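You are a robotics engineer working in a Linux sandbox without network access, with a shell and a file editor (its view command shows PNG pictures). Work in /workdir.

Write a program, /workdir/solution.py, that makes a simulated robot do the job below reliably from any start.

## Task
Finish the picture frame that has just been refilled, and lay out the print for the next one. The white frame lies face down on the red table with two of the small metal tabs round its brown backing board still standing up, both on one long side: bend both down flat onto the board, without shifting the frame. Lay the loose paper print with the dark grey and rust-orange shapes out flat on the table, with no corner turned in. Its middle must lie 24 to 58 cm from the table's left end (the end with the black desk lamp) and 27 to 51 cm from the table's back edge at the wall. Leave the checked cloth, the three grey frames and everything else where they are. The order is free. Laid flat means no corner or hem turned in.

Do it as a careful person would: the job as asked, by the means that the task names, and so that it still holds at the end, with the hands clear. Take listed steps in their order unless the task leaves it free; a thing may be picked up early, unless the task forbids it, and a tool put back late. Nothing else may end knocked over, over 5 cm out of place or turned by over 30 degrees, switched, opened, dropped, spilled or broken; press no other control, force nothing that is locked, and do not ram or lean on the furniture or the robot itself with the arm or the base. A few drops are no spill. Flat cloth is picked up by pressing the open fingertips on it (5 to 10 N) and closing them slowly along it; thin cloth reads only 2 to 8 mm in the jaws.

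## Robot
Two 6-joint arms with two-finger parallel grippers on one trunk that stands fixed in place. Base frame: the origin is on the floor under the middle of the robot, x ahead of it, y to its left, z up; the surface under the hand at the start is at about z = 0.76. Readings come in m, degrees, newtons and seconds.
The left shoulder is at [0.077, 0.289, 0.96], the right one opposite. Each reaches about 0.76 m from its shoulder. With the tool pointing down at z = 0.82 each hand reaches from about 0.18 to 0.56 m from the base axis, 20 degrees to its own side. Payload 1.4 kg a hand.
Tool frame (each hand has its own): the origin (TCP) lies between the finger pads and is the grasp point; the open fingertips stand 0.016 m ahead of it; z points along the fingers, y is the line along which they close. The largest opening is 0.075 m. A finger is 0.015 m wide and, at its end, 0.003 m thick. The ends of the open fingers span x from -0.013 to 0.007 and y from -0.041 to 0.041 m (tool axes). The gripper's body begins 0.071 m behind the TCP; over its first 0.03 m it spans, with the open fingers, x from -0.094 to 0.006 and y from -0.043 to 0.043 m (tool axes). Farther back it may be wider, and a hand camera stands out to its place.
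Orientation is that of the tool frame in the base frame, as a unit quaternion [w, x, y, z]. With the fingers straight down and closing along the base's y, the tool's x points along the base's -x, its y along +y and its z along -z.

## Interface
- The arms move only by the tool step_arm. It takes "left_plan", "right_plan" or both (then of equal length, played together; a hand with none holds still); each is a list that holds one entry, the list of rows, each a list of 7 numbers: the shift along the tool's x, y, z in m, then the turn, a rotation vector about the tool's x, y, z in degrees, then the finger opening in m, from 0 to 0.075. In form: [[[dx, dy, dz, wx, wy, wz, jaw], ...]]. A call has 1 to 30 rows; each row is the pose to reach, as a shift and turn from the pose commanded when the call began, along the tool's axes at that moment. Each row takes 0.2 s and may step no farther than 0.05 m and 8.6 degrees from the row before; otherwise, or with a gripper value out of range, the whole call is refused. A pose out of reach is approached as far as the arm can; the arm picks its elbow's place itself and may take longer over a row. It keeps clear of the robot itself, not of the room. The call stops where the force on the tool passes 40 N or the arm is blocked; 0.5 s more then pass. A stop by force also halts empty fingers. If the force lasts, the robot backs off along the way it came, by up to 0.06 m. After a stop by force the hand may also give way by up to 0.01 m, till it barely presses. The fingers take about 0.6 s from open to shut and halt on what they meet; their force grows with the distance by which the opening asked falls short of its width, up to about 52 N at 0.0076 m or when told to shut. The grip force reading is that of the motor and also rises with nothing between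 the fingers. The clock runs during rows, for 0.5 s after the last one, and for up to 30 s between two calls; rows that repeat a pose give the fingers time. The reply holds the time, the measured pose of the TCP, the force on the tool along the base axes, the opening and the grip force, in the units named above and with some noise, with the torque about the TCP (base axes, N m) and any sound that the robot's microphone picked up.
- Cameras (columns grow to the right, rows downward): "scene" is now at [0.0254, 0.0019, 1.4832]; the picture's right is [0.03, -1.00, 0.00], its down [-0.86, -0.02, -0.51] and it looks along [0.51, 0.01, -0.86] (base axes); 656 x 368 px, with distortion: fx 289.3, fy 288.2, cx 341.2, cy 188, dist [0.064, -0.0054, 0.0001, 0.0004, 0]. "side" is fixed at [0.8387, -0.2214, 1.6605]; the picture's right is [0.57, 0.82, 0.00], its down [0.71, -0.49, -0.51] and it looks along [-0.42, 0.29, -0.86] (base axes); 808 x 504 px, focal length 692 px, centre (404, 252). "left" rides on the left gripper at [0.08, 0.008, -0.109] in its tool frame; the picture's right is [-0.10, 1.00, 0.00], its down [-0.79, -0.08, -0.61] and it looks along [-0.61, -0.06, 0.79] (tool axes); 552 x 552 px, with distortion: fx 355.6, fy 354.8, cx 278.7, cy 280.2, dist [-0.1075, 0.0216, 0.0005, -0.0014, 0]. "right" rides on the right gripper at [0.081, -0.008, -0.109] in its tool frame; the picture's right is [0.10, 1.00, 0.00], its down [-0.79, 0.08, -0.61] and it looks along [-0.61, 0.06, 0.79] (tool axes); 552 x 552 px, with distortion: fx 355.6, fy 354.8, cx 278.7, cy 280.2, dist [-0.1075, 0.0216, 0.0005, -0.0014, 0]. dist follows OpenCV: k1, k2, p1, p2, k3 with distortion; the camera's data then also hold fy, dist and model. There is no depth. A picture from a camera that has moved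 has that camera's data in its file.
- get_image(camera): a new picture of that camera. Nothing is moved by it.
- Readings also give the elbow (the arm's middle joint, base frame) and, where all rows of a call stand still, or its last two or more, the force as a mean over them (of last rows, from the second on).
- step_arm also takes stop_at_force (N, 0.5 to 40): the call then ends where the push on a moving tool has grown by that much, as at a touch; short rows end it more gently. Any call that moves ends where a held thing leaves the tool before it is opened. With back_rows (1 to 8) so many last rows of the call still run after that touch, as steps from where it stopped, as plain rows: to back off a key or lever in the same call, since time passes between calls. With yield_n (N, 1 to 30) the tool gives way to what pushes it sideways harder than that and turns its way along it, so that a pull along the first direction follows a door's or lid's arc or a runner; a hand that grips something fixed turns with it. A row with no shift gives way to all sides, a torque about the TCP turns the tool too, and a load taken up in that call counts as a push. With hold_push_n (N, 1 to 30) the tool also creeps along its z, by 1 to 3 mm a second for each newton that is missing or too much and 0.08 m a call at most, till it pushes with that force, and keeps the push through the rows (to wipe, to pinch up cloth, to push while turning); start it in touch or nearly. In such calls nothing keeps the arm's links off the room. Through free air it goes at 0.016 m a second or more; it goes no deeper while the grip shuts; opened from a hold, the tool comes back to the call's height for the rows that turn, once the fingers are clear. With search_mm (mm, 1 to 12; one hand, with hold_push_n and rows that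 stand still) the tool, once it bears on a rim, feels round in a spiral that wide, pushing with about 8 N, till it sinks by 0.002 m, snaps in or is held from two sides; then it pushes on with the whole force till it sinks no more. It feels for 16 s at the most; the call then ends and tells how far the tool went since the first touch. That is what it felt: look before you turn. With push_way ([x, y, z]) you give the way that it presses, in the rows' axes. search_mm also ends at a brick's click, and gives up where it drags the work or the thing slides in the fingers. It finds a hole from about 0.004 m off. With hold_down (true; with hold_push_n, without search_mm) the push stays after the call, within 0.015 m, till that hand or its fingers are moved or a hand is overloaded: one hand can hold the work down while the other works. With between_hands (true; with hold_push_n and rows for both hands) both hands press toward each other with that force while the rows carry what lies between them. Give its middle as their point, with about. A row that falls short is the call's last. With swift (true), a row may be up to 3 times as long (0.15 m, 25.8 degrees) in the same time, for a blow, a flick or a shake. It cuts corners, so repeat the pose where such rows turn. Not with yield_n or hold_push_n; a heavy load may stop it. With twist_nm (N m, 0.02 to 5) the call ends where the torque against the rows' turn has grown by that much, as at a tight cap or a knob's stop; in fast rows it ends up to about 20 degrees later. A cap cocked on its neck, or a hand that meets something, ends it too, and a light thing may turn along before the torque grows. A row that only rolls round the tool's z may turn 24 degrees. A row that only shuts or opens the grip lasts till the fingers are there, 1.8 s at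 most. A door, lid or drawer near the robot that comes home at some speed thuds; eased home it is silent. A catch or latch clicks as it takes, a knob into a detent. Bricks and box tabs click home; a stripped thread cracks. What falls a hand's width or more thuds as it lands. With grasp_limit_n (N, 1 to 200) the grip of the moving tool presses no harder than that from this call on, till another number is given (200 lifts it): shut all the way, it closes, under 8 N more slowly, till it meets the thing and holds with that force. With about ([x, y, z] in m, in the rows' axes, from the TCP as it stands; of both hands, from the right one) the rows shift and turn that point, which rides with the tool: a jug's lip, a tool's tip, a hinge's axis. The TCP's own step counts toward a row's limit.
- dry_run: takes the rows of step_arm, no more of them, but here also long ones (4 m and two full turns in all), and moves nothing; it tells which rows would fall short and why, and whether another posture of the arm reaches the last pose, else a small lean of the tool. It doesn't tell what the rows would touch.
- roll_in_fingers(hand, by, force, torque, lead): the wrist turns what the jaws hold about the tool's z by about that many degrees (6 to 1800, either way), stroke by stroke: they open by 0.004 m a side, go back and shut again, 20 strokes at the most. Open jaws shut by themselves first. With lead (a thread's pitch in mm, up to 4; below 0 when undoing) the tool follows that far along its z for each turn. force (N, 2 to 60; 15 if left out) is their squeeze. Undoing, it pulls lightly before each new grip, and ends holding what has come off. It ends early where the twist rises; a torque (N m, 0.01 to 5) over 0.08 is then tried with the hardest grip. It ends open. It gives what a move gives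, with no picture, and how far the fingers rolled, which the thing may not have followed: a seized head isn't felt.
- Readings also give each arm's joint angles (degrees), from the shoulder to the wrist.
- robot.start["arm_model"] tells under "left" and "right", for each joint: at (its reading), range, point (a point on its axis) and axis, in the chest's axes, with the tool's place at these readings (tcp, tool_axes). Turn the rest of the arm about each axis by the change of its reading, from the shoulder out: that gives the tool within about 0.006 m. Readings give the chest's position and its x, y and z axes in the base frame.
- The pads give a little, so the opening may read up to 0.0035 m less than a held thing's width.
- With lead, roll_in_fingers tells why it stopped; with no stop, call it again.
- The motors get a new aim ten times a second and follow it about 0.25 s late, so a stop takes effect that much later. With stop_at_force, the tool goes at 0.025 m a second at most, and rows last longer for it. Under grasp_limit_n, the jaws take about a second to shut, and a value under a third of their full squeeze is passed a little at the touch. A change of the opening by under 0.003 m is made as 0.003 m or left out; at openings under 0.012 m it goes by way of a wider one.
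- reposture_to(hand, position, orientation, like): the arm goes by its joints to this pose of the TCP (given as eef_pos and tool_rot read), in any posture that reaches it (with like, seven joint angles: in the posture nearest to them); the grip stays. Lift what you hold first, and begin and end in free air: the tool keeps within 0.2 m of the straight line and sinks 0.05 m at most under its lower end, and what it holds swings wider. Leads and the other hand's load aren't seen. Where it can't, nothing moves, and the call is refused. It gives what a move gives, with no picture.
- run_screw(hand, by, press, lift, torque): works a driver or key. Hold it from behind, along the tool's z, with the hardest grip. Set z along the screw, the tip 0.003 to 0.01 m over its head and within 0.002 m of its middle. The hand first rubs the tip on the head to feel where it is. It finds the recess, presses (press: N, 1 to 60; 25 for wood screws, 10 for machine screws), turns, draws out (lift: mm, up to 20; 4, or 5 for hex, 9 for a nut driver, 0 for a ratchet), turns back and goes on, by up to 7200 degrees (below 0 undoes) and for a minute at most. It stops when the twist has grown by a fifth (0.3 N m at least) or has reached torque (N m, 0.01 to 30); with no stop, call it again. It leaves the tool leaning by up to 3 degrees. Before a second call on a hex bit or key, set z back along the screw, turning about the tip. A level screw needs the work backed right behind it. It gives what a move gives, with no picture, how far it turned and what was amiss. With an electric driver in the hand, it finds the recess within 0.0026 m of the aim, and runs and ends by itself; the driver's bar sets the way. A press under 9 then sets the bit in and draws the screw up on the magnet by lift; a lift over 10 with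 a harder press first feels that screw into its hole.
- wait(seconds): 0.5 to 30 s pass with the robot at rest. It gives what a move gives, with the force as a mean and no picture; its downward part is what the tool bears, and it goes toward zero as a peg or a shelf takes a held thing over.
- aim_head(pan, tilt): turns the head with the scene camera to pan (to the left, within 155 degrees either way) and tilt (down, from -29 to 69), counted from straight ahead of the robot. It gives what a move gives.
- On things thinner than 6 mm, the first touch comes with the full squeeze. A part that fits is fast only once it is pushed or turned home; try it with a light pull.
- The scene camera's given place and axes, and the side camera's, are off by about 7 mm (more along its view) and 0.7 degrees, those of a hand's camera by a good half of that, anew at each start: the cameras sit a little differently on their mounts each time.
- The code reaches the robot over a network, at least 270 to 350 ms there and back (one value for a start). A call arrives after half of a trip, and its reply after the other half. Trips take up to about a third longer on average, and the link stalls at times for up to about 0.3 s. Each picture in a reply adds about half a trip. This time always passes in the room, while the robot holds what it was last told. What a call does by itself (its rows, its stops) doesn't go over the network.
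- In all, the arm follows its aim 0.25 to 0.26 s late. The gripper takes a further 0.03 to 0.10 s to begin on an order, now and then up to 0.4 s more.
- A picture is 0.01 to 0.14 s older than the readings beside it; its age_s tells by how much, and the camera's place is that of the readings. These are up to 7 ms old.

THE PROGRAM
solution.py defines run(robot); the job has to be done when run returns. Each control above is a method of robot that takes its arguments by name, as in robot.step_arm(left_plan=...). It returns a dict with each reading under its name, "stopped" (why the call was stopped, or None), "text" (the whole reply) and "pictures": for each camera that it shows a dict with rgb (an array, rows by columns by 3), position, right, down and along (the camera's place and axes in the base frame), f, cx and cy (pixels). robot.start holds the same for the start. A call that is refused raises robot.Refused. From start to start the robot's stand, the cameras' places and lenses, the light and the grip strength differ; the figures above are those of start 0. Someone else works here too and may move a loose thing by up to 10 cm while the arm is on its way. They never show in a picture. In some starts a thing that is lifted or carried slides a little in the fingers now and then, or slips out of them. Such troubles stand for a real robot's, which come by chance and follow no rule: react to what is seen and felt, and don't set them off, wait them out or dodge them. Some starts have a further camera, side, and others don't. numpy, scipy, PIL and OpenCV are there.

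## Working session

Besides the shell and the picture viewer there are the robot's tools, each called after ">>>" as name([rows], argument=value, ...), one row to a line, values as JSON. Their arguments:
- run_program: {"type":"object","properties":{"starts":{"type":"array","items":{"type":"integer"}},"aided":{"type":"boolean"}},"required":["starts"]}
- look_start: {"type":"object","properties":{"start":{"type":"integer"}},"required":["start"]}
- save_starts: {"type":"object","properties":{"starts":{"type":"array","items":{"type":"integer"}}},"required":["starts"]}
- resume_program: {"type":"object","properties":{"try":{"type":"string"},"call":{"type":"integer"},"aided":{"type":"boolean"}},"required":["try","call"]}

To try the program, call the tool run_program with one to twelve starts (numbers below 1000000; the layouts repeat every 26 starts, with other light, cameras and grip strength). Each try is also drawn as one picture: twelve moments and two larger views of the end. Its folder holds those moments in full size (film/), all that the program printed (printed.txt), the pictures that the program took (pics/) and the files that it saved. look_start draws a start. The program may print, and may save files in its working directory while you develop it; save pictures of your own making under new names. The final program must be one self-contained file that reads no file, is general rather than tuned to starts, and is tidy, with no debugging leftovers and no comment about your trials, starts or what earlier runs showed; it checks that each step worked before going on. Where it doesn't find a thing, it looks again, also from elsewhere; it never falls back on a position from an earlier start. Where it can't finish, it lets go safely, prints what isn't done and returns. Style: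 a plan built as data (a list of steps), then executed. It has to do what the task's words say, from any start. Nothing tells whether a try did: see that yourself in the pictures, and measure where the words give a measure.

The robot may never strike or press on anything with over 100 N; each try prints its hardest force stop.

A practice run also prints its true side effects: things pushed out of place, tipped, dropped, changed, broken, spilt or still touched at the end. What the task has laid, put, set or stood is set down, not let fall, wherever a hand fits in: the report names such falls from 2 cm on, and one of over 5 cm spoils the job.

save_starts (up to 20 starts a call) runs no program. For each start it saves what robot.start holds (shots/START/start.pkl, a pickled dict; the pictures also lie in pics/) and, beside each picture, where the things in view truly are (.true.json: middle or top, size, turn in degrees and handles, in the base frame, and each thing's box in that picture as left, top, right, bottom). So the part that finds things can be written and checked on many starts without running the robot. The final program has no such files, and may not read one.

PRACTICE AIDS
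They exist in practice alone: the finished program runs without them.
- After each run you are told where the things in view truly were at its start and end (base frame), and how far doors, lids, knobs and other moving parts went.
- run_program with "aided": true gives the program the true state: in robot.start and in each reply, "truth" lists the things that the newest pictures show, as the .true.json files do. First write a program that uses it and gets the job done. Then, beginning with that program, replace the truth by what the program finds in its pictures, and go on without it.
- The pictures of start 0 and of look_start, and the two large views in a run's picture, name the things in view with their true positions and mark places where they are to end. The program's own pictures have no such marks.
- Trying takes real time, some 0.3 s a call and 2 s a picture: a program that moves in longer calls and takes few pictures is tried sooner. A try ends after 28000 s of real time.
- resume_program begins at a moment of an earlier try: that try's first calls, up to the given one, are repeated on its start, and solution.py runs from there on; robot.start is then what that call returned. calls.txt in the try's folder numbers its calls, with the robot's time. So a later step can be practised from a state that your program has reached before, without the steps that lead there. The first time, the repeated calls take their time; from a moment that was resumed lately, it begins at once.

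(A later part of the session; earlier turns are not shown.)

```bash
cd /workdir && cat dev.py && cat exp_pinch.py && cat mont.py pm.py
```

```text
import numpy as np, pickle, cv2
from scipy.spatial.transform import Rotation as Rot
DOWN=np.diag([-1.,1,-1])
np.set_printoptions(precision=4,suppress=True,linewidth=200)
def ori(yaw=0,pitch=0,roll=0):
    return (Rot.from_euler('z',yaw,degrees=True)*Rot.from_euler('y',-pitch,degrees=True)*Rot.from_euler('x',roll,degrees=True)).as_matrix()@DOWN
def q2R(q): return Rot.from_quat([q[1],q[2],q[3],q[0]]).as_matrix()
class Bot:
    def __init__(s,robot):
        s.r=robot;s.last=robot.start;s.n=0;s.log=[]
        s.cmd={h:s.pose(h) for h in('left','right')}
        s.jaw={h:min(0.075,s.last[h+'_finger_gap']) for h in('left','right')}
    def pose(s,h): return np.array(s.last[h+'_eef_pos']),q2R(s.last[h+'_tool_rot'])
    def rows(s,h,way,jaw=None,v=0.04,w=7,hold=0):
        p0,R0=s.cmd[h];p,R=p0,R0;rows=[]
        jaw=s.jaw[h] if jaw is None else jaw
        for (p1,R1) in way:
            p1=np.array(p1,float);R1=R if R1 is None else R1
            rv=Rot.from_matrix(R.T@R1).as_rotvec()
            n=int(max(1,np.ceil(np.linalg.norm(p1-p)/v),np.ceil(np.degrees(np.linalg.norm(rv))/w)))
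            for k in range(1,n+1):
                pk=p+(p1-p)*k/n;Rk=R@Rot.from_rotvec(rv*k/n).as_matrix()
                rows.append([*(R0.T@(pk-p0)),*np.degrees(Rot.from_matrix(R0.T@Rk).as_rotvec()),jaw])
            p,R=p1,R1
        rows+= [rows[-1]]*hold
        return [[float(x) for x in r] for r in rows],(p,R),jaw
    def go(s,h,way,jaw=None,v=0.04,w=7,hold=0,show=True,**kw):
        rows,end,jaw=s.rows(h,way,jaw,v,w,hold)
        s.last=s.r.step_arm(**{h+'_plan':[rows]},**kw)
        s.cmd[h]=end;s.jaw[h]=jaw
        if show: s.show(h)
        if s.last['stopped']: 
            print('   STOPPED',s.last['stopped']); s.cmd[h]=s.pose(h)
        return s.last
    def show(s,h):
        p,R=s.pose(h);c,Rc=s.cmd[h]
        print(f"t={s.last['time_s']:.1f} {h} p={p} p-c={(1000*(p-c)).round(1)} rot={np.degrees(Rot.from_matrix(R@Rc.T).as_rotvec()).round(1)} F={s.last[h+'_contact_force']} gap={s.last[h+'_finger_gap']} pics={list(s.last.get('pictures',{}))}")
    def pic(s,cam,tag=''):
        r=s.r.get_image(camera=cam)
        d={k:v for k,v in r.items()}
        pickle.dump(d,open(f'p{s.n:02d}_{cam}{tag}.pkl','wb'));s.n+=1
        if 'truth' in r: s.truth=r['truth']
        return r
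    def tr(s,*names):
        for t in s.truth:
            if any(n in t['name'] for n in names): print('     ',t['name'],t.get('centre'),t.get('now',''),t.get('yaw',''),t.get('lies_open',''),t.get('corners',''))

import vis
class Servo(Bot):
    def frame(s):
        for t in s.truth:
            if t['name']=='white picture frame': return np.array([*t['centre'][:2],vis.ZR])
    def calib(s,h='right'):
        r=s.pic(h);v=vis.View(r['pictures'][h]);p,R=s.pose(h)
        t,A=vis.finger_end(v,p,R,s.last[h+'_finger_gap'])
        s.tipc=t-A[:,0]*0.0055;s.A=A;s.c=s.frame()
        s.x=vis.fit(v,s.c,pivot=v.pos+v.R@s.tipc)[0]
    def look(s,h='right',tag=''):
        r=s.pic(h);v=vis.View(r['pictures'][h]);p0,R0=v.pos.copy(),v.R.copy()
        if s.frame() is not None: s.c=s.frame()
        t0=v.pos+v.R@s.tipc;v.R=Rot.from_rotvec(s.x[3:]).as_matrix()@v.R;v.pos=t0+s.x[:3]-v.R@s.tipc
        x,res,obs=vis.fit(v,s.c,sig_p=0.002,sig_r=0.008,reaches=(16,8,4,3),pivot=t0+s.x[:3])
        xx=np.r_[v.pos+v.R@s.tipc-t0,Rot.from_matrix(v.R@R0.T).as_rotvec()]
        if len({o[4].tobytes() for o in obs})==4 and v.pos[2]>0.95: s.x=xx
        s.tip=v.pos+v.R@s.tipc
        p,R=s.pose(h);c,_=s.cmd[h]
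        tabs=[(t['name'][12],t['now']) for t in s.truth if 'left tab' in t['name'] and 'frame' in t['name']]
        s.Rt=v.R@s.A;g=s.last[h+'_finger_gap']/2
        s.outer=s.tip+s.Rt[:,1]*g;s.inner=s.tip-s.Rt[:,1]*g
        f=lambda a:' '.join(f'{1000*x:.1f}' for x in a)
        print(f"{s.n-1:2d} {tag} out={f(s.outer-s.c)} in={f(s.inner-s.c)} pc={f(p-c)} F={s.last[h+'_contact_force']} G={s.last[h+'_grasp_force']} fr={s.c[:2]} {tabs}")
    def by(s,d,h='right',**kw):
        p,R=s.cmd[h];return s.go(h,[(p+np.array(d),R)],show=False,**kw)
    def servo(s,goal,n=2,h='right'):
        for k in range(n):
            s.by(s.c+np.array(goal)-s.outer,h,hold=1);s.look(h)
    def press(s,F,h='right'):
        z0=None
        for k in range(6):
            f=s.last[h+'_contact_force'][2]
            if f>F-2: break
            pc=s.pose(h)[0][2]-s.cmd[h][0][2]
            kk=max(0.3,f/(pc*1000)) if f>4 else 1.2
            s.by((0,0,-min(0.02,(F-f)/kk/1000)),hold=2)
import sys,os
sys.path.insert(0,'/workdir')
def run(robot):
    from dev import Servo,ori,np,Rot
    b=Servo(robot)
    b.truth=robot.start['truth'];c=b.frame()
    b.go('right',[((c[0]-0.08,c[1]+0.02,0.97),ori(0,0,0))],hold=1,show=False);b.calib()
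    E=Rot.from_rotvec(-b.x[3:]).as_matrix()
    for u in(-0.075,0.075):
        g=0.014
        b.go('right',[((c[0]+u-0.01,c[1]+0.10,0.84),E@ori(0,0,0))],jaw=g,hold=1,show=False);b.look()
        b.servo((u-0.001,0.106+g/2,0.018),1)
        b.servo((u,0.106+g/2,0.001),1)
        b.by((0,0,0),jaw=0,hold=2);b.look(tag='shut')
        piv=np.array([u,0.106,-0.004])+b.c-(b.tip-b.pose('right')[1][:,2]*0.016-b.pose('right')[0])
        piv=piv+b.cmd['right'][0]-b.pose('right')[0]
        for k in range(3):
            p,R=b.cmd['right'];way=[]
            for a in(5,10,15):
                D=Rot.from_euler('x',a,degrees=True).as_matrix();way.append((piv+D@(p-piv)+[0,0,-0.001*a/5],D@R))
            piv=piv+[0,0,-0.003]
            b.go('right',way,hold=1,show=False);b.look(tag='roll')
        b.by((0,0,0),jaw=0.005,hold=2);b.look(tag='open')
        b.by((0,-0.03,0.04),hold=1)
        b.go('right',[((c[0]+u-0.01,c[1]+0.095,0.83),E@ori(0,0,0))],jaw=0,hold=1,show=False);b.look()
        b.servo((u-0.002,0.098,0.015),1)
        b.press(16);b.look(tag='flat')
        b.by((0,0,0.06),hold=1)
import sys,cv2,numpy as np
def mont(ims,cols,out,labels=None):
    h=max(i.shape[0] for i in ims);w=max(i.shape[1] for i in ims)
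    rows=(len(ims)+cols-1)//cols
    M=np.zeros((rows*h,cols*w,3),np.uint8)
    for k,i in enumerate(ims):
        i=i.copy()
        if i.ndim==2: i=cv2.cvtColor(i,cv2.COLOR_GRAY2BGR)
        if labels: cv2.putText(i,str(labels[k]),(5,20),0,0.6,(0,255,255),2)
        M[k//cols*h:k//cols*h+i.shape[0],k%cols*w:k%cols*w+i.shape[1]]=i
    cv2.imwrite(out,M)
if __name__=='__main__':
    out,cols=sys.argv[1],int(sys.argv[2])
    fs=sys.argv[3:]
    mont([cv2.imread(f) for f in fs],cols,out,[f.split('/')[-1][:-4] for f in fs])
import sys,glob,pickle,cv2,numpy as np
from mont import mont
run=glob.glob(f'runs/{sys.argv[1]}*')[0];crop=None;ims=[];lab=[]
args=sys.argv[2:]
if args[0].startswith('c'): crop=[int(a) for a in args[0][1:].split(',')];args=args[1:]
for k in args:
    f=glob.glob(f'{run}/p{int(k):02d}_*.pkl')[0];d=pickle.load(open(f,'rb'))
    i=list(d['pictures'].values())[0]['rgb'][...,::-1]
    if crop: x,y,s,z=crop;i=cv2.resize(i[y-s:y+s,x-s:x+s],None,fx=z,fy=z,interpolation=cv2.INTER_CUBIC)
    ims.append(np.ascontiguousarray(i));lab.append(k)
mont(ims,min(len(ims),4 if crop else 3),'v/a.png',lab)
```

View /workdir/start0/pics/000_scene.png

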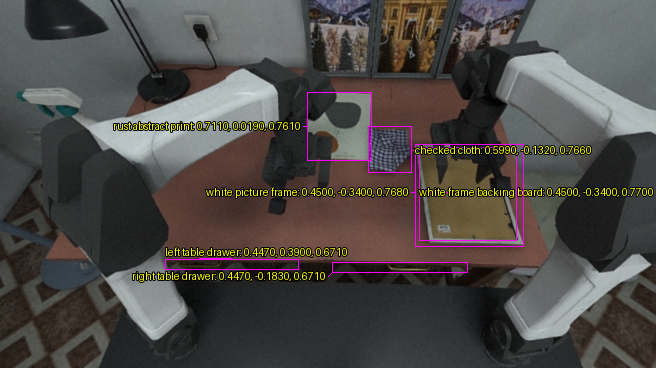

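View /workdir/start0/pics/000_side.png

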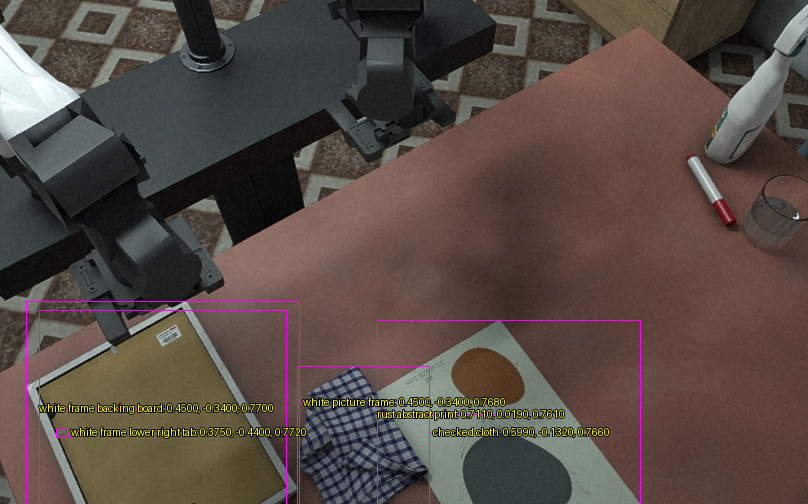

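```bash
cd /workdir && ls runs && python3 - <<'E'
import pickle
d=pickle.load(open('shots/1/start.pkl','rb'))
print(d.keys())
print(d['text'][:1500])
print({k:(v if k!='rgb' else v.shape) for k,v in d['pictures']['scene'].items()})
E
cat shots/0/pics/000_scene.true.json | head -c 3000
```

```text
002_start0
004_start0
005_start0
006_start0
007_start0
008_start0
008_start1
008_start2
009_start1
010_start1
011_start1
012_start1
dict_keys(['stopped', 'text', 'time_s', 'left_eef_pos', 'left_tool_rot', 'left_contact_force', 'left_wrist_torque', 'left_finger_gap', 'left_grasp_force', 'left_joint angles', 'left_elbow', 'right_eef_pos', 'right_tool_rot', 'right_contact_force', 'right_wrist_torque', 'right_finger_gap', 'right_grasp_force', 'right_joint angles', 'right_elbow', 'chest position', 'chest axes', 'head pan, tilt', 'pictures', 'arm_model'])
time_s: 0.0
left_eef_pos: [0.2738, 0.0107, 0.9717]
left_tool_rot: [0.004, 0.002, 1.0, -0.003]
left_contact_force: [1.0, -0.5, 0.1]
left_wrist_torque: [-0.02, -0.03, 0.01]
left_finger_gap: 0.0749
left_grasp_force: 0.0
left_joint angles: [48.4, 25.4, 0.0, 75.2, 78.9, 90.2, 48.2]
left_elbow: [0.149, 0.1999, 1.1981]
right_eef_pos: [0.2837, -0.2735, 0.97]
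right_tool_rot: [0.001, 0.0, 1.0, 0.004]
right_contact_force: [-0.1, 0.0, 0.4]
right_wrist_torque: [0.02, 0.01, 0.01]
right_finger_gap: 0.0749
right_grasp_force: 0.0
right_joint angles: [5.4, -0.8, 0.0, 107.6, 73.0, 89.6, 5.4]
right_elbow: [0.076, -0.298, 1.2241]
chest position: [-0.0001, -0.0, 0.9602]
chest axes: [[1.0, -0.0002, 0.0], [0.0002, 1.0, 0.0], [0.0, 0.0, 1.0]]
head pan, tilt: [-5.4, 53.8]
{'position': array([ 0.0319, -0.0074,  1.4906]), 'right': array([-0.0948, -0.9955,  0.    ]), 'down': array([-0.8028,  0.0765, -0.5913]), 'along': array([ 0.5886, -0.0561, -0.8065]), 'f': 230.5, 'cx': 341.2, 'cy': 188.0, 'fy': 229.6, 'dist': array([ 0.064 , -0.0054,  0.0001,  0.0004,  0.    ]), 'model': 'radial', 'age_s': 0.104, 'rgb': (368, 656, 3)}
{"time_s": 0.0, "things": [{"name": "rust abstract print", "centre": [0.711, 0.019, 0.761], "corners": [[0.864, 0.118, 0.761], [0.567, 0.131, 0.761], [0.557, -0.079, 0.761], [0.854, -0.092, 0.761]], "top_z": 0.762, "own_corners": [[0.567, 0.131, 0.761], [0.557, -0.079, 0.761], [0.854, -0.092, 0.761], [0.864, 0.118, 0.761]], "lies_open": 1.0, "box": [307, 92, 371, 160]}, {"name": "near left table part", "top": [0.615, 0.32, 0.76], "size": [0.33, 0.236], "yaw": -90.0}, {"name": "white frame bottom tab", "centre": [0.306, -0.34, 0.772], "handles": [[0.311, -0.34, 0.772]], "moves": "turns", "axis": [0.0, -1.0, 0.0], "pivot": [0.299, -0.34, 0.772], "now": -0.0, "shut_open": [0.0, 92.0]}, {"name": "white frame backing board", "centre": [0.45, -0.34, 0.77], "size": [0.21, 0.297, 0.003], "yaw": -90.0, "tilt": 0, "foot_top_z": [0.769, 0.772], "box": [419, 147, 516, 240]}, {"name": "white frame pane", "centre": [0.45, -0.34, 0.768], "size": [0.211, 0.299, 0.002], "yaw": -90.0, "tilt": 0, "foot_top_z": [0.767, 0.769]}, {"name": "white picture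 frame", "centre": [0.45, -0.34, 0.768], "size": [0.232, 0.32, 0.016], "yaw": -90.0, "tilt": 0, "foot_top_z": [0.76, 0.776], "box": [415, 144, 523, 246]}, {"name": "white frame lower right tab", "centre": [0.375, -0.44, 0.772], "handles": [[0.375, -0.435, 0.772]], "moves": "turns", "axis": [1.0, 0.0, 0.0], "pivot": [0.375, -0.447, 0.772], "now": -0.0, "shut_open": [0.0, 92.0]}, {"name": "white frame hanger ring", "centre": [0.567, -0.34, 0.773], "handles": [[0.572, -0.34, 0.773]], "moves": "turns", "axis": [0.0, -1.0, 0.0], "pivot": [0.56, -0.34, 0.773], "now": -0.0, "shut_open": [0.0, 165.0]}, {"name": "right table drawer", "centre": [0.447, -0.183, 0.671], "handles": [[0.241, -0.183, 0.69]], "moves": "slides", "axis": [-1.0, 0.0, 0.0], "now": 0.0, "shut_open": [0.0, 0.34], "box": [332, 262, 467, 272]}, {"name": "white frame upper right tab", "centre": [0.525, -0.44, 0.772], "handles": [[0.525, -0.435, 0.772]], "moves": "turns", "axis": [1.0, 0.0, 0.0], "pivot": [0.525, -0.447, 0.772], "now": -0.0, "shut_open": [0.0, 92.0]}, {"name": "checked cloth", "centre": [0.599, -0.132, 0.766], "corners": [[0.681, -0.206, 0.763], [0.683, -0.078, 0.771], [0.515, -0.077, 0.769], [0.51, -0.151, 0.767]], "top_z": 0.782, "own_corners": [[0.664, -0.178, 0.765], [0.681, -0.206, 0.763], [0.686, -0.2, 0.761], [0.602, -0.121, 0.77]], "lies_open": 0.26, "box": [368, 126, 411, 172]}, {"name": "left table drawer", "centre": [0.447, 0.39, 0.671], "handles": [[0.241, 0.39, 0.69]], "moves": "slides", "axis": [-1.0, 0.0, 0.0], "now": 0.0, "shut_open": [0.0, 0.34], "box": [165, 259, 298, 269]}]}
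```

```bash
cd /workdir && python3 - <<'E'
import pickle
for s in range(26):
    d=pickle.load(open(f'shots/{s}/start.pkl','rb'));p=d['pictures']
    print(s,p['scene']['f'],p['scene']['rgb'].shape[:2],p['left']['f'],p['right']['f'],p['right']['rgb'].shape[:2],'side' in p,d['left_eef_pos'],d['right_eef_pos'],d['head pan, tilt'])
E
cat > solution.py <<'E'
import sys,os
sys.path.insert(0,'/workdir')
def run(robot):
    from dev import Bot,ori,np
    b=Bot(robot)
    b.go('left',[((0.25,0.38,1.0),ori(0,0,0))],show=False)
    b.go('right',[((0.25,-0.45,1.0),ori(0,0,0))],show=False)
    robot.aim_head(pan=5,tilt=52);b.pic('scene')
    robot.aim_head(pan=25,tilt=45);b.pic('scene')
E
```

```text
0 289.3 (368, 656) 355.6 355.6 (552, 552) True [0.3212, 0.0963, 0.9703] [0.3594, -0.245, 0.9706] [1.6, 59.5]
1 230.5 (368, 656) 355.6 355.6 (552, 552) True [0.2738, 0.0107, 0.9717] [0.2837, -0.2735, 0.97] [-5.4, 53.8]
2 242.5 (368, 656) 355.6 355.6 (552, 552) True [0.2679, 0.051, 0.9716] [0.3519, -0.2965, 0.9705] [-0.7, 66.3]
3 300.7 (368, 656) 355.6 355.6 (552, 552) True [0.27, 0.0444, 0.9711] [0.2732, -0.1915, 1.0228] [16.1, 54.5]
4 298.5 (368, 656) 355.6 355.6 (552, 552) True [0.2731, 0.0126, 0.9713] [0.3605, -0.2769, 0.9706] [11.3, 55.2]
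5 296.2 (368, 656) 355.6 355.6 (552, 552) True [0.2689, 0.0486, 0.9708] [0.2832, -0.2717, 0.9697] [0.9, 57.1]
6 261.1 (368, 656) 355.6 355.6 (552, 552) True [0.2638, 0.0679, 0.9724] [0.348, -0.1877, 0.9704] [22.7, 61.9]
7 245.1 (368, 656) 355.6 355.6 (552, 552) True [0.2715, 0.024, 0.9941] [0.3275, -0.3256, 0.9708] [1.3, 59.4]
8 306.0 (368, 656) 355.6 355.6 (552, 552) True [0.2675, 0.052, 0.9711] [0.2705, -0.195, 1.0278] [12.6, 64.6]
9 262.8 (368, 656) 355.6 355.6 (552, 552) True [0.2648, 0.0612, 0.993] [0.3146, -0.2388, 0.9912] [20.5, 61.6]
10 299.3 (368, 656) 355.6 355.6 (552, 552) True [0.272, 0.0343, 0.9713] [0.2787, -0.2788, 1.0197] [3.2, 65.7]
11 275.1 (368, 656) 355.6 355.6 (552, 552) True [0.2713, 0.0369, 0.9711] [0.3217, -0.3144, 0.9699] [15.6, 52.5]
12 235.3 (368, 656) 355.6 355.6 (552, 552) True [0.2652, 0.0615, 0.9711] [0.2962, -0.1518, 0.9703] [-2.3, 61.2]
13 248.6 (368, 656) 355.6 355.6 (552, 552) True [0.2707, 0.042, 0.9713] [0.2959, -0.2607, 0.9699] [3.6, 60.8]
14 286.5 (368, 656) 355.6 355.6 (552, 552) True [0.2737, 0.0078, 0.9715] [0.3191, -0.232, 0.9704] [-3.6, 54.0]
15 224.8 (368, 656) 355.6 355.6 (552, 552) True [0.2726, 0.0326, 0.9729] [0.3138, -0.3022, 0.9703] [9.7, 51.2]
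16 230.8 (368, 656) 355.6 355.6 (552, 552) True [0.2703, 0.0412, 0.9711] [0.3071, -0.2466, 1.0022] [-1.8, 53.5]
17 232.4 (368, 656) 355.6 355.6 (552, 552) True [0.2684, 0.0434, 0.9704] [0.2968, -0.2597, 1.0249] [-0.2, 68.8]
18 256.5 (368, 656) 355.6 355.6 (552, 552) True [0.2665, 0.0569, 0.971] [0.3114, -0.2441, 0.9709] [-8.8, 55.5]
19 239.0 (368, 656) 355.6 355.6 (552, 552) True [0.2733, 0.0222, 0.9712] [0.3318, -0.2703, 0.9958] [-1.9, 65.9]
20 290.7 (368, 656) 355.6 355.6 (552, 552) True [0.2733, 0.0153, 0.9716] [0.3603, -0.2851, 0.9704] [-8.6, 60.8]
21 235.6 (368, 656) 355.6 355.6 (552, 552) True [0.2715, 0.0355, 0.9712] [0.353, -0.268, 0.971] [19.2, 56.3]
22 297.8 (368, 656) 355.6 355.6 (552, 552) True [0.273, 0.0143, 0.9714] [0.3228, -0.2267, 1.0036] [-1.8, 63.0]
23 286.0 (368, 656) 355.6 355.6 (552, 552) True [0.2704, 0.0448, 0.9711] [0.2967, -0.2588, 0.9981] [8.1, 63.3]
24 272.2 (368, 656) 355.6 355.6 (552, 552) True [0.2731, 0.0214, 0.9719] [0.2822, -0.2753, 0.9699] [-6.9, 59.0]
25 286.4 (368, 656) 355.6 355.6 (552, 552) True [0.2706, 0.0447, 1.0022] [0.3151, -0.2373, 0.9705] [-1.3, 55.8]
```

>>> run_program(starts=[0,1,2,3,4,5,6,7], aided=true)

```text
start 0: the program ran to its end; ended at 9 s after 6 calls; force stops 0; side effects: none; picture: runs/013_start0/film.png
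truly, at the start (base frame, m): rust abstract print middle [0.711, 0.019, 0.761], its own corners [[0.567, 0.131, 0.761], [0.557, -0.079, 0.761], [0.854, -0.092, 0.761], [0.864, 0.118, 0.761]], 100% lying open; near left table part top [0.615, 0.32, 0.76], turned -90.0 degrees; white frame bottom tab middle [0.306, -0.34, 0.772], turned to -0.0 degrees (shut 0.0, open 92.0); white frame backing board middle [0.45, -0.34, 0.77], turned -90.0 degrees; white frame pane middle [0.45, -0.34, 0.768], turned -90.0 degrees; white picture frame middle [0.45, -0.34, 0.768], turned -90.0 degrees; white frame lower right tab middle [0.375, -0.44, 0.772], turned to -0.0 degrees (shut 0.0, open 92.0); white frame hanger ring middle [0.567, -0.34, 0.773], turned to -0.0 degrees (shut 0.0, open 165.0); right table drawer middle [0.447, -0.183, 0.671], slid to 0.0 (shut 0.0, open 0.34); white frame upper right tab middle [0.525, -0.44, 0.772], turned to -0.0 degrees (shut 0.0, open 92.0); checked cloth middle [0.599, -0.132, 0.766], its own corners [[0.664, -0.178, 0.765], [0.681, -0.206, 0.763], [0.686, -0.2, 0.761], [0.602, -0.121, 0.77]], 26% lying open; left table drawer middle [0.447, 0.39, 0.671], slid to 0.0 (shut 0.0, open 0.34)
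truly, at the end (base frame, m): rust abstract print middle [0.711, 0.019, 0.761], its own corners [[0.567, 0.131, 0.761], [0.557, -0.079, 0.761], [0.854, -0.092, 0.761], [0.864, 0.118, 0.761]], 100% lying open; near left table part top [0.615, 0.32, 0.76], turned -90.0 degrees; white frame lower left tab middle [0.375, -0.234, 0.779], turned to 90.0 degrees (shut 0.0, open 92.0); white frame bottom tab middle [0.306, -0.34, 0.772], turned to -0.0 degrees (shut 0.0, open 92.0); white frame lower right tab middle [0.375, -0.44, 0.772], turned to -0.0 degrees (shut 0.0, open 92.0); white frame backing board middle [0.45, -0.34, 0.77], turned -90.0 degrees; white picture frame middle [0.45, -0.34, 0.768], turned -90.0 degrees; white frame upper right tab middle [0.525, -0.44, 0.772], turned to -0.0 degrees (shut 0.0, open 92.0); left table drawer middle [0.447, 0.39, 0.671], slid to 0.0 (shut 0.0, open 0.34); white frame hanger ring middle [0.567, -0.34, 0.773], turned to -0.0 degrees (shut 0.0, open 165.0); spray bottle middle [0.53, 0.65, 0.895], turned -80.0 degrees; dry-wipe marker middle [0.576, 0.546, 0.769], turned -108.0 degrees
truly, parts that move: white frame bottom tab turns from 0 (shut) to 92 (open) degrees: -0 at the start, -0 to -0 on the way, -0 at the end; white frame lower right tab turns from 0 (shut) to 92 (open) degrees: -0 at the start, -0 to -0 on the way, -0 at the end; white frame hanger ring turns from 0 (shut) to 165 (open) degrees: -0 at the start, -0 to -0 on the way, -0 at the end; right table drawer slides from 0 (shut) to 340 (open) mm: 0 at the start, 0 to 0 on the way, 0 at the end; white frame upper right tab turns from 0 (shut) to 92 (open) degrees: -0 at the start, -0 to -0 on the way, -0 at the end; left table drawer slides from 0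 (shut) to 340 (open) mm: 0 at the start, 0 to 0 on the way, 0 at the end; spray bottle trigger turns from 0 (shut) to 20 (open) degrees: -0 at the start, -0 to -0 on the way, -0 at the end; white frame lower left tab turns from 0 (shut) to 92 (open) degrees: 90 at the start, 90 to 90 on the way, 90 at the end

start 1: the program ran to its end; ended at 9 s after 6 calls; force stops 0; side effects: none; picture: runs/013_start1/film.png
truly, at the start (base frame, m): rust abstract print middle [0.611, -0.031, 0.761], its own corners [[0.467, 0.081, 0.761], [0.457, -0.129, 0.761], [0.754, -0.142, 0.761], [0.764, 0.068, 0.761]], 100% lying open; near left table part top [0.515, 0.27, 0.76], turned -90.0 degrees; white frame upper left tab middle [0.425, -0.284, 0.779], turned to 90.0 degrees (shut 0.0, open 92.0); white frame backing board middle [0.35, -0.39, 0.77], turned -90.0 degrees; white frame bottom tab middle [0.206, -0.39, 0.772], turned to -0.0 degrees (shut 0.0, open 92.0); white frame pane middle [0.35, -0.39, 0.768], turned -90.0 degrees; white picture frame middle [0.35, -0.39, 0.768], turned -90.0 degrees; white frame lower right tab middle [0.275, -0.49, 0.772], turned to -0.0 degrees (shut 0.0, open 92.0); checked cloth middle [0.499, -0.182, 0.766], its own corners [[0.564, -0.228, 0.765], [0.581, -0.256, 0.763], [0.586, -0.25, 0.761], [0.502, -0.171, 0.77]], 26% lying open; white frame upper right tab middle [0.425, -0.49, 0.772], turned to -0.0 degrees (shut 0.0, open 92.0)
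truly, at the end (base frame, m): rust abstract print middle [0.611, -0.031, 0.761], its own corners [[0.467, 0.081, 0.761], [0.457, -0.129, 0.761], [0.754, -0.142, 0.761], [0.764, 0.068, 0.761]], 100% lying open; near left table part top [0.515, 0.27, 0.76], turned -90.0 degrees; white frame upper left tab middle [0.425, -0.284, 0.779], turned to 90.0 degrees (shut 0.0, open 92.0); white frame lower left tab middle [0.275, -0.284, 0.779], turned to 90.0 degrees (shut 0.0, open 92.0); white frame lower right tab middle [0.275, -0.49, 0.772], turned to -0.0 degrees (shut 0.0, open 92.0); white frame bottom tab middle [0.206, -0.39, 0.772], turned to -0.0 degrees (shut 0.0, open 92.0); white frame backing board middle [0.35, -0.39, 0.77], turned -90.0 degrees; white frame pane middle [0.35, -0.39, 0.768], turned -90.0 degrees; white picture frame middle [0.35, -0.39, 0.768], turned -90.0 degrees; white frame upper right tab middle [0.425, -0.49, 0.772], turned to -0.0 degrees (shut 0.0, open 92.0); spray bottle middle [0.43, 0.6, 0.895], turned -80.0 degrees; white frame top tab middle [0.494, -0.435, 0.772], turned to -0.0 degrees (shut 0.0, open 92.0); dry-wipe marker middle [0.476, 0.496, 0.769], turned -108.0 degrees; marker cap middle [0.525, 0.48, 0.769], turned -108.0 degrees; tumbler middle [0.58, 0.51, 0.806], turned -90.0 degrees; checked cloth middle [0.499, -0.182, 0.766], its own corners [[0.564, -0.228, 0.765], [0.581, -0.256, 0.763], [0.586, -0.25, 0.761], [0.502, -0.171, 0.77]], 26% lying open
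truly, parts that move: white frame upper left tab turns from 0 (shut) to 92 (open) degrees: 90 at the start, 90 to 90 on the way, 90 at the end; white frame bottom tab turns from 0 (shut) to 92 (open) degrees: -0 at the start, -0 to -0 on the way, -0 at the end; white frame lower right tab turns from 0 (shut) to 92 (open) degrees: -0 at the start, -0 to -0 on the way, -0 at the end; white frame upper right tab turns from 0 (shut) to 92 (open) degrees: -0 at the start, -0 to -0 on the way, -0 at the end; spray bottle trigger turns from 0 (shut) to 20 (open) degrees: -0 at the start, -0 to -0 on the way, -0 at the end; white frame lower left tab turns from 0 (shut) to 92 (open) degrees: 90 at the start, 90 to 90 on the way, 90 at the end; white frame top tab turns from 0 (shut) to 92 (open) degrees: -0 at the start, -0 to -0 on the way, -0 at the end

start 2: the program ran to its end; ended at 9 s after 6 calls; force stops 0; side effects: none; picture: runs/013_start2/film.png
truly, at the start (base frame, m): rust abstract print middle [0.661, -0.031, 0.761], its own corners [[0.517, 0.081, 0.761], [0.507, -0.129, 0.761], [0.804, -0.142, 0.761], [0.814, 0.068, 0.761]], 100% lying open; near left table part top [0.565, 0.27, 0.76], turned -90.0 degrees; white frame upper left tab middle [0.475, -0.284, 0.779], turned to 90.0 degrees (shut 0.0, open 92.0); white frame backing board middle [0.4, -0.39, 0.77], turned -90.0 degrees; white frame pane middle [0.4, -0.39, 0.768], turned -90.0 degrees; white picture frame middle [0.4, -0.39, 0.768], turned -90.0 degrees; white frame bottom tab middle [0.256, -0.39, 0.772], turned to -0.0 degrees (shut 0.0, open 92.0); white frame lower right tab middle [0.325, -0.49, 0.772], turned to -0.0 degrees (shut 0.0, open 92.0);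 white frame upper right tab middle [0.475, -0.49, 0.772], turned to -0.0 degrees (shut 0.0, open 92.0); checked cloth middle [0.549, -0.182, 0.766], its own corners [[0.614, -0.228, 0.765], [0.631, -0.256, 0.763], [0.636, -0.25, 0.761], [0.552, -0.171, 0.77]], 26% lying open; right table drawer middle [0.397, -0.233, 0.671], slid to 0.0 (shut 0.0, open 0.34)
truly, at the end (base frame, m): rust abstract print middle [0.661, -0.031, 0.761], its own corners [[0.517, 0.081, 0.761], [0.507, -0.129, 0.761], [0.804, -0.142, 0.761], [0.814, 0.068, 0.761]], 100% lying open; near left table part top [0.565, 0.27, 0.76], turned -90.0 degrees; white frame upper left tab middle [0.475, -0.284, 0.779], turned to 90.0 degrees (shut 0.0, open 92.0); white frame lower left tab middle [0.325, -0.284, 0.779], turned to 90.0 degrees (shut 0.0, open 92.0); white frame bottom tab middle [0.256, -0.39, 0.772], turned to -0.0 degrees (shut 0.0, open 92.0); white frame lower right tab middle [0.325, -0.49, 0.772], turned to -0.0 degrees (shut 0.0, open 92.0); white frame backing board middle [0.4, -0.39, 0.77], turned -90.0 degrees; white frame pane middle [0.4, -0.39, 0.768], turned -90.0 degrees; white picture frame middle [0.4, -0.39, 0.768], turned -90.0 degrees; white frame upper right tab middle [0.475, -0.49, 0.772], turned to -0.0 degrees (shut 0.0, open 92.0); spray bottle middle [0.48, 0.6, 0.895], turned -80.0 degrees; dry-wipe marker middle [0.526, 0.496, 0.769], turned -108.0 degrees; marker cap middle [0.575, 0.48, 0.769], turned -108.0 degrees; right table drawer middle [0.397, -0.233, 0.671], slid to 0.0 (shut 0.0, open 0.34)
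truly, parts that move: white frame upper left tab turns from 0 (shut) to 92 (open) degrees: 90 at the start, 90 to 90 on the way, 90 at the end; white frame bottom tab turns from 0 (shut) to 92 (open) degrees: -0 at the start, -0 to -0 on the way, -0 at the end; white frame lower right tab turns from 0 (shut) to 92 (open) degrees: -0 at the start, -0 to -0 on the way, -0 at the end; white frame upper right tab turns from 0 (shut) to 92 (open) degrees: -0 at the start, -0 to -0 on the way, -0 at the end; right table drawer slides from 0 (shut) to 340 (open) mm: 0 at the start, 0 to 0 on the way, 0 at the end; spray bottle trigger turns from 0 (shut) to 20 (open) degrees: -0 at the start, -0 to -0 on the way, -0 at the end; white frame lower left tab turns from 0 (shut) to 92 (open) degrees: 90 at the start, 90 to 90 on the way, 90 at the end

start 3: the program ran to its end; ended at 9 s after 6 calls; force stops 0; side effects: none; picture: runs/013_start3/film.png
truly, at the start (base frame, m): rust abstract print middle [0.711, 0.019, 0.761], its own corners [[0.567, 0.131, 0.761], [0.557, -0.079, 0.761], [0.854, -0.092, 0.761], [0.864, 0.118, 0.761]], 100% lying open; near left table part top [0.615, 0.32, 0.76], turned -90.0 degrees; white frame lower left tab middle [0.375, -0.234, 0.779], turned to 90.0 degrees (shut 0.0, open 92.0); white frame bottom tab middle [0.306, -0.34, 0.772], turned to -0.0 degrees (shut 0.0, open 92.0); white frame backing board middle [0.45, -0.34, 0.77], turned -90.0 degrees; white picture frame middle [0.45, -0.34, 0.768], turned -90.0 degrees; white frame lower right tab middle [0.375, -0.44, 0.772], turned to -0.0 degrees (shut 0.0, open 92.0); right table drawer middle [0.447, -0.183, 0.671], slid to 0.0 (shut 0.0, open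 0.34); checked cloth middle [0.599, -0.132, 0.766], its own corners [[0.664, -0.178, 0.765], [0.681, -0.206, 0.763], [0.686, -0.2, 0.761], [0.602, -0.121, 0.77]], 26% lying open; white frame upper right tab middle [0.525, -0.44, 0.772], turned to -0.0 degrees (shut 0.0, open 92.0)
truly, at the end (base frame, m): rust abstract print middle [0.711, 0.019, 0.761], its own corners [[0.567, 0.131, 0.761], [0.557, -0.079, 0.761], [0.854, -0.092, 0.761], [0.864, 0.118, 0.761]], 100% lying open; near left table part top [0.615, 0.32, 0.76], turned -90.0 degrees; white frame lower left tab middle [0.375, -0.234, 0.779], turned to 90.0 degrees (shut 0.0, open 92.0); white frame bottom tab middle [0.306, -0.34, 0.772], turned to -0.0 degrees (shut 0.0, open 92.0); white frame lower right tab middle [0.375, -0.44, 0.772], turned to -0.0 degrees (shut 0.0, open 92.0); white frame backing board middle [0.45, -0.34, 0.77], turned -90.0 degrees; white picture frame middle [0.45, -0.34, 0.768], turned -90.0 degrees; left table drawer middle [0.447, 0.39, 0.671], slid to 0.0 (shut 0.0, open 0.34); spray bottle middle [0.53, 0.65, 0.895], turned -80.0 degrees; dry-wipe marker middle [0.576, 0.546, 0.769], turned -108.0 degrees
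truly, parts that move: white frame lower left tab turns from 0 (shut) to 92 (open) degrees: 90 at the start, 90 to 90 on the way, 90 at the end; white frame bottom tab turns from 0 (shut) to 92 (open) degrees: -0 at the start, -0 to -0 on the way, -0 at the end; white frame lower right tab turns from 0 (shut) to 92 (open) degrees: -0 at the start, -0 to -0 on the way, -0 at the end; right table drawer slides from 0 (shut) to 340 (open) mm: 0 at the start, 0 to 0 on the way, 0 at the end; white frame upper right tab turns from 0 (shut) to 92 (open) degrees: -0 at the start, -0 to -0 on the way, -0 at the end; left table drawer slides from 0 (shut) to 340 (open) mm: 0 at the start, 0 to 0 on the way, 0 at the end; spray bottle trigger turns from 0 (shut) to 20 (open) degrees: -0 at the start, -0 to -0 on the way, -0 at the end

start 4: the program ran to its end; ended at 9 s after 6 calls; force stops 0; side effects: none; picture: runs/013_start4/film.png
truly, at the start (base frame, m): rust abstract print middle [0.611, -0.031, 0.761], its own corners [[0.467, 0.081, 0.761], [0.457, -0.129, 0.761], [0.754, -0.142, 0.761], [0.764, 0.068, 0.761]], 100% lying open; near left table part top [0.515, 0.27, 0.76], turned -90.0 degrees; white frame upper left tab middle [0.425, -0.284, 0.779], turned to 90.0 degrees (shut 0.0, open 92.0); white frame backing board middle [0.35, -0.39, 0.77], turned -90.0 degrees; white frame pane middle [0.35, -0.39, 0.768], turned -90.0 degrees; white picture frame middle [0.35, -0.39, 0.768], turned -90.0 degrees; white frame hanger ring middle [0.467, -0.39, 0.773], turned to -0.0 degrees (shut 0.0, open 165.0); checked cloth middle [0.499, -0.182, 0.766], its own corners [[0.564, -0.228, 0.765], [0.581, -0.256, 0.763], [0.586, -0.25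, 0.761], [0.502, -0.171, 0.77]], 26% lying open; white frame bottom tab middle [0.206, -0.39, 0.772], turned to -0.0 degrees (shut 0.0, open 92.0); white frame top tab middle [0.494, -0.435, 0.772], turned to -0.0 degrees (shut 0.0, open 92.0); white frame upper right tab middle [0.425, -0.49, 0.772], turned to -0.0 degrees (shut 0.0, open 92.0)
truly, at the end (base frame, m): rust abstract print middle [0.611, -0.031, 0.761], its own corners [[0.467, 0.081, 0.761], [0.457, -0.129, 0.761], [0.754, -0.142, 0.761], [0.764, 0.068, 0.761]], 100% lying open; near left table part top [0.515, 0.27, 0.76], turned -90.0 degrees; white frame upper left tab middle [0.425, -0.284, 0.779], turned to 90.0 degrees (shut 0.0, open 92.0); white frame lower left tab middle [0.275, -0.284, 0.779], turned to 90.0 degrees (shut 0.0, open 92.0); white frame lower right tab middle [0.275, -0.49, 0.772], turned to -0.0 degrees (shut 0.0, open 92.0); white frame bottom tab middle [0.206, -0.39, 0.772], turned to -0.0 degrees (shut 0.0, open 92.0); white frame backing board middle [0.35, -0.39, 0.77], turned -90.0 degrees; white frame pane middle [0.35, -0.39, 0.768], turned -90.0 degrees; white picture frame middle [0.35, -0.39, 0.768], turned -90.0 degrees; white frame upper right tab middle [0.425, -0.49, 0.772], turned to -0.0 degrees (shut 0.0, open 92.0); spray bottle middle [0.43, 0.6, 0.895], turned -80.0 degrees; white frame top tab middle [0.494, -0.435, 0.772], turned to -0.0 degrees (shut 0.0, open 92.0); dry-wipe marker middle [0.476, 0.496, 0.769], turned -108.0 degrees; marker cap middle [0.525, 0.48, 0.769], turned -108.0 degrees; tumbler middle [0.58, 0.51, 0.806], turned -90.0 degrees; checked cloth middle [0.499, -0.182, 0.766], its own corners [[0.564, -0.228, 0.765], [0.581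, -0.256, 0.763], [0.586, -0.25, 0.761], [0.502, -0.171, 0.77]], 26% lying open
truly, parts that move: white frame upper left tab turns from 0 (shut) to 92 (open) degrees: 90 at the start, 90 to 90 on the way, 90 at the end; white frame hanger ring turns from 0 (shut) to 165 (open) degrees: -0 at the start, -0 to -0 on the way, -0 at the end; white frame bottom tab turns from 0 (shut) to 92 (open) degrees: -0 at the start, -0 to -0 on the way, -0 at the end; white frame top tab turns from 0 (shut) to 92 (open) degrees: -0 at the start, -0 to -0 on the way, -0 at the end; white frame upper right tab turns from 0 (shut) to 92 (open) degrees: -0 at the start, -0 to -0 on the way, -0 at the end; spray bottle trigger turns from 0 (shut) to 20 (open) degrees: -0 at the start, -0 to -0 on the way, -0 at the end; white frame lower left tab turns from 0 (shut) to 92 (open) degrees: 90 at the start, 90 to 90 on the way, 90 at the end; white frame lower right tab turns from 0 (shut) to 92 (open) degrees: -0 at the start, -0 to -0 on the way, -0 at the end

start 5: the program ran to its end; ended at 9 s after 6 calls; force stops 0; side effects: none; picture: runs/013_start5/film.png
truly, at the start (base frame, m): rust abstract print middle [0.661, -0.031, 0.761], its own corners [[0.517, 0.081, 0.761], [0.507, -0.129, 0.761], [0.804, -0.142, 0.761], [0.814, 0.068, 0.761]], 100% lying open; near left table part top [0.565, 0.27, 0.76], turned -90.0 degrees; white frame upper left tab middle [0.475, -0.284, 0.779], turned to 90.0 degrees (shut 0.0, open 92.0); white frame bottom tab middle [0.256, -0.39, 0.772], turned to -0.0 degrees (shut 0.0, open 92.0); white frame backing board middle [0.4, -0.39, 0.77], turned -90.0 degrees; white frame pane middle [0.4, -0.39, 0.768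], turned -90.0 degrees; white picture frame middle [0.4, -0.39, 0.768], turned -90.0 degrees; white frame lower right tab middle [0.325, -0.49, 0.772], turned to -0.0 degrees (shut 0.0, open 92.0); right table drawer middle [0.397, -0.233, 0.671], slid to 0.0 (shut 0.0, open 0.34); checked cloth middle [0.549, -0.182, 0.766], its own corners [[0.614, -0.228, 0.765], [0.631, -0.256, 0.763], [0.636, -0.25, 0.761], [0.552, -0.171, 0.77]], 26% lying open; white frame upper right tab middle [0.475, -0.49, 0.772], turned to -0.0 degrees (shut 0.0, open 92.0); left table drawer middle [0.397, 0.34, 0.671], slid to 0.0 (shut 0.0, open 0.34)
truly, at the end (base frame, m): rust abstract print middle [0.661, -0.031, 0.761], its own corners [[0.517, 0.081, 0.761], [0.507, -0.129, 0.761], [0.804, -0.142, 0.761], [0.814, 0.068, 0.761]], 100% lying open; near left table part top [0.565, 0.27, 0.76], turned -90.0 degrees; white frame upper left tab middle [0.475, -0.284, 0.779], turned to 90.0 degrees (shut 0.0, open 92.0); white frame lower left tab middle [0.325, -0.284, 0.779], turned to 90.0 degrees (shut 0.0, open 92.0); white frame bottom tab middle [0.256, -0.39, 0.772], turned to -0.0 degrees (shut 0.0, open 92.0); white frame lower right tab middle [0.325, -0.49, 0.772], turned to -0.0 degrees (shut 0.0, open 92.0); white frame backing board middle [0.4, -0.39, 0.77], turned -90.0 degrees; white frame pane middle [0.4, -0.39, 0.768], turned -90.0 degrees; white picture frame middle [0.4, -0.39, 0.768], turned -90.0 degrees; white frame upper right tab middle [0.475, -0.49, 0.772], turned to -0.0 degrees (shut 0.0, open 92.0); spray bottle middle [0.48, 0.6, 0.895], turned -80.0 degrees; left table drawer middle [0.397, 0.34, 0.671], slid to 0.0 (shut 0.0, open 0.34); dry-wipe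 marker middle [0.526, 0.496, 0.769], turned -108.0 degrees; marker cap middle [0.575, 0.48, 0.769], turned -108.0 degrees; right table drawer middle [0.397, -0.233, 0.671], slid to 0.0 (shut 0.0, open 0.34)
truly, parts that move: white frame upper left tab turns from 0 (shut) to 92 (open) degrees: 90 at the start, 90 to 90 on the way, 90 at the end; white frame bottom tab turns from 0 (shut) to 92 (open) degrees: -0 at the start, -0 to -0 on the way, -0 at the end; white frame lower right tab turns from 0 (shut) to 92 (open) degrees: -0 at the start, -0 to -0 on the way, -0 at the end; right table drawer slides from 0 (shut) to 340 (open) mm: 0 at the start, 0 to 0 on the way, 0 at the end; white frame upper right tab turns from 0 (shut) to 92 (open) degrees: -0 at the start, -0 to -0 on the way, -0 at the end; left table drawer slides from 0 (shut) to 340 (open) mm: 0 at the start, 0 to 0 on the way, 0 at the end; spray bottle trigger turns from 0 (shut) to 20 (open) degrees: -0 at the start, -0 to -0 on the way, -0 at the end; white frame lower left tab turns from 0 (shut) to 92 (open) degrees: 90 at the start, 90 to 90 on the way, 90 at the end

start 6: the program ran to its end; ended at 10 s after 6 calls; force stops 0; side effects: none; picture: runs/013_start6/film.png
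truly, at the start (base frame, m): rust abstract print middle [0.711, 0.019, 0.761], its own corners [[0.567, 0.131, 0.761], [0.557, -0.079, 0.761], [0.854, -0.092, 0.761], [0.864, 0.118, 0.761]], 100% lying open; near left table part top [0.615, 0.32, 0.76], turned -90.0 degrees; white frame lower left tab middle [0.375, -0.234, 0.779], turned to 90.0 degrees (shut 0.0, open 92.0); white frame bottom tab middle [0.306, -0.34, 0.772], turned to -0.0 degrees (shut 0.0, open 92.0); white frame backing board middle [0.45, -0.34, 0.77], turned -90.0 degrees; white frame pane middle [0.45, -0.34, 0.768], turned -90.0 degrees; white picture frame middle [0.45, -0.34, 0.768], turned -90.0 degrees; right table drawer middle [0.447, -0.183, 0.671], slid to 0.0 (shut 0.0, open 0.34); white frame lower right tab middle [0.375, -0.44, 0.772], turned to -0.0 degrees (shut 0.0, open 92.0); checked cloth middle [0.599, -0.132, 0.766], its own corners [[0.664, -0.178, 0.765], [0.681, -0.206, 0.763], [0.686, -0.2, 0.761], [0.602, -0.121, 0.77]], 26% lying open; white frame hanger ring middle [0.567, -0.34, 0.773], turned to -0.0 degrees (shut 0.0, open 165.0); white frame upper right tab middle [0.525, -0.44, 0.772], turned to -0.0 degrees (shut 0.0, open 92.0)
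truly, at the end (base frame, m): rust abstract print middle [0.711, 0.019, 0.761], its own corners [[0.567, 0.131, 0.761], [0.557, -0.079, 0.761], [0.854, -0.092, 0.761], [0.864, 0.118, 0.761]], 100% lying open; near left table part top [0.615, 0.32, 0.76], turned -90.0 degrees; white frame lower left tab middle [0.375, -0.234, 0.779], turned to 90.0 degrees (shut 0.0, open 92.0); white frame bottom tab middle [0.306, -0.34, 0.772], turned to -0.0 degrees (shut 0.0, open 92.0); white frame lower right tab middle [0.375, -0.44, 0.772], turned to -0.0 degrees (shut 0.0, open 92.0); white frame backing board middle [0.45, -0.34, 0.77], turned -90.0 degrees; white picture frame middle [0.45, -0.34, 0.768], turned -90.0 degrees; white frame upper right tab middle [0.525, -0.44, 0.772], turned to -0.0 degrees (shut 0.0, open 92.0); left table drawer middle [0.447, 0.39, 0.671], slid to 0.0 (shut 0.0, open 0.34); white frame hanger ring middle [0.567, -0.34, 0.773], turned to -0.0 degrees (shut 0.0, open 165.0); spray bottle middle [0.53, 0.65, 0.895], turned -80.0 degrees; dry-wipe marker middle [0.576, 0.546, 0.769], turned -108.0 degrees
truly, parts that move: white frame lower left tab turns from 0 (shut) to 92 (open) degrees: 90 at the start, 90 to 90 on the way, 90 at the end; white frame bottom tab turns from 0 (shut) to 92 (open) degrees: -0 at the start, -0 to -0 on the way, -0 at the end; right table drawer slides from 0 (shut) to 340 (open) mm: 0 at the start, 0 to 0 on the way, 0 at the end; white frame lower right tab turns from 0 (shut) to 92 (open) degrees: -0 at the start, -0 to -0 on the way, -0 at the end; white frame hanger ring turns from 0 (shut) to 165 (open) degrees: -0 at the start, -0 to -0 on the way, -0 at the end; white frame upper right tab turns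 from 0 (shut) to 92 (open) degrees: -0 at the start, -0 to -0 on the way, -0 at the end; left table drawer slides from 0 (shut) to 340 (open) mm: 0 at the start, 0 to 0 on the way, 0 at the end; spray bottle trigger turns from 0 (shut) to 20 (open) degrees: -0 at the start, -0 to -0 on the way, -0 at the end

start 7: the program ran to its end; ended at 8 s after 6 calls; force stops 0; side effects: none; picture: runs/013_start7/film.png
truly, at the start (base frame, m): rust abstract print middle [0.611, -0.031, 0.761], its own corners [[0.467, 0.081, 0.761], [0.457, -0.129, 0.761], [0.754, -0.142, 0.761], [0.764, 0.068, 0.761]], 100% lying open; near left table part top [0.515, 0.27, 0.76], turned -90.0 degrees; white frame upper left tab middle [0.425, -0.284, 0.779], turned to 90.0 degrees (shut 0.0, open 92.0); white frame lower left tab middle [0.275, -0.284, 0.779], turned to 90.0 degrees (shut 0.0, open 92.0); white frame backing board middle [0.35, -0.39, 0.77], turned -90.0 degrees; white frame pane middle [0.35, -0.39, 0.768], turned -90.0 degrees; white picture frame middle [0.35, -0.39, 0.768], turned -90.0 degrees; white frame bottom tab middle [0.206, -0.39, 0.772], turned to -0.0 degrees (shut 0.0, open 92.0); white frame hanger ring middle [0.467, -0.39, 0.773], turned to -0.0 degrees (shut 0.0, open 165.0); white frame lower right tab middle [0.275, -0.49, 0.772], turned to -0.0 degrees (shut 0.0, open 92.0); white frame upper right tab middle [0.425, -0.49, 0.772], turned to -0.0 degrees (shut 0.0, open 92.0); checked cloth middle [0.499, -0.182, 0.766], its own corners [[0.564, -0.228, 0.765], [0.581, -0.256, 0.763], [0.586, -0.25, 0.761], [0.502, -0.171, 0.77]], 26% lying open
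truly, at the end (base frame, m): rust abstract print middle [0.611, -0.031, 0.761], its own corners [[0.467, 0.081, 0.761], [0.457, -0.129, 0.761], [0.754, -0.142, 0.761], [0.764, 0.068, 0.761]], 100% lying open; near left table part top [0.515, 0.27, 0.76], turned -90.0 degrees; white frame upper left tab middle [0.425, -0.284, 0.779], turned to 90.0 degrees (shut 0.0, open 92.0); white frame lower left tab middle [0.275, -0.284, 0.779], turned to 90.0 degrees (shut 0.0, open 92.0); white frame lower right tab middle [0.275, -0.49, 0.772], turned to -0.0 degrees (shut 0.0, open 92.0); white frame bottom tab middle [0.206, -0.39, 0.772], turned to -0.0 degrees (shut 0.0, open 92.0); white frame backing board middle [0.35, -0.39, 0.77], turned -90.0 degrees; white frame pane middle [0.35, -0.39, 0.768], turned -90.0 degrees; white picture frame middle [0.35, -0.39, 0.768], turned -90.0 degrees; white frame upper right tab middle [0.425, -0.49, 0.772], turned to -0.0 degrees (shut 0.0, open 92.0); white frame hanger ring middle [0.467, -0.39, 0.773], turned to -0.0 degrees (shut 0.0, open 165.0); spray bottle middle [0.43, 0.6, 0.895], turned -80.0 degrees; white frame top tab middle [0.494, -0.435, 0.772], turned to -0.0 degrees (shut 0.0, open 92.0); dry-wipe marker middle [0.476, 0.496, 0.769], turned -108.0 degrees; marker cap middle [0.525, 0.48, 0.769], turned -108.0 degrees; tumbler middle [0.58, 0.51, 0.806], turned -90.0 degrees
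truly, parts that move: white frame upper left tab turns from 0 (shut) to 92 (open) degrees: 90 at the start, 90 to 90 on the way, 90 at the end; white frame lower left tab turns from 0 (shut) to 92 (open) degrees: 90 at the start, 90 to 90 on the way, 90 at the end; white frame bottom tab turns from 0 (shut) to 92 (open) degrees: -0 at the start, -0 to -0 on the way, -0 at the end; white frame hanger ring turns from 0 (shut) to 165 (open) degrees: -0 at the start, -0 to -0 on the way, -0 at the end; white frame lower right tab turns from 0 (shut) to 92 (open) degrees: -0 at the start, -0 to -0 on the way, -0 at the end; white frame upper right tab turns from 0 (shut) to 92 (open) degrees: -0 at the start, -0 to -0 on the way, -0 at the end; spray bottle trigger turns from 0 (shut) to 20 (open) degrees: -0 at the start, -0 to -0 on the way, -0 at the end; white frame top tab turns from 0 (shut) to 92 (open) degrees: -0 at the start, -0 to -0 on the way, -0 at the end
```

```bash
cd /workdir && ls runs/013_start0 runs/013_start0/pics && python3 mont.py v/a.png 2 runs/013_start{0,1,2,3}/pics/*scene.png && ls v
```

```text
runs/013_start0:
calls.txt
film
film.png
p00_scene.pkl
p01_scene.pkl
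pics
printed.txt
solution.py

runs/013_start0/pics:
000_left.json
000_left.png
000_right.json
000_right.png
000_scene.json
000_scene.png
000_side.json
000_side.png
005_scene.json
005_scene.png
007_scene.json
007_scene.png
a.png
r.png
s.png
scene0.png
scene18.png
scene9.png
```

```bash
cd /workdir && python3 mont.py v/a.png 2 runs/013_start{0,1,2,3}/pics/00[57]_scene.png
```

```text
(no output)
```

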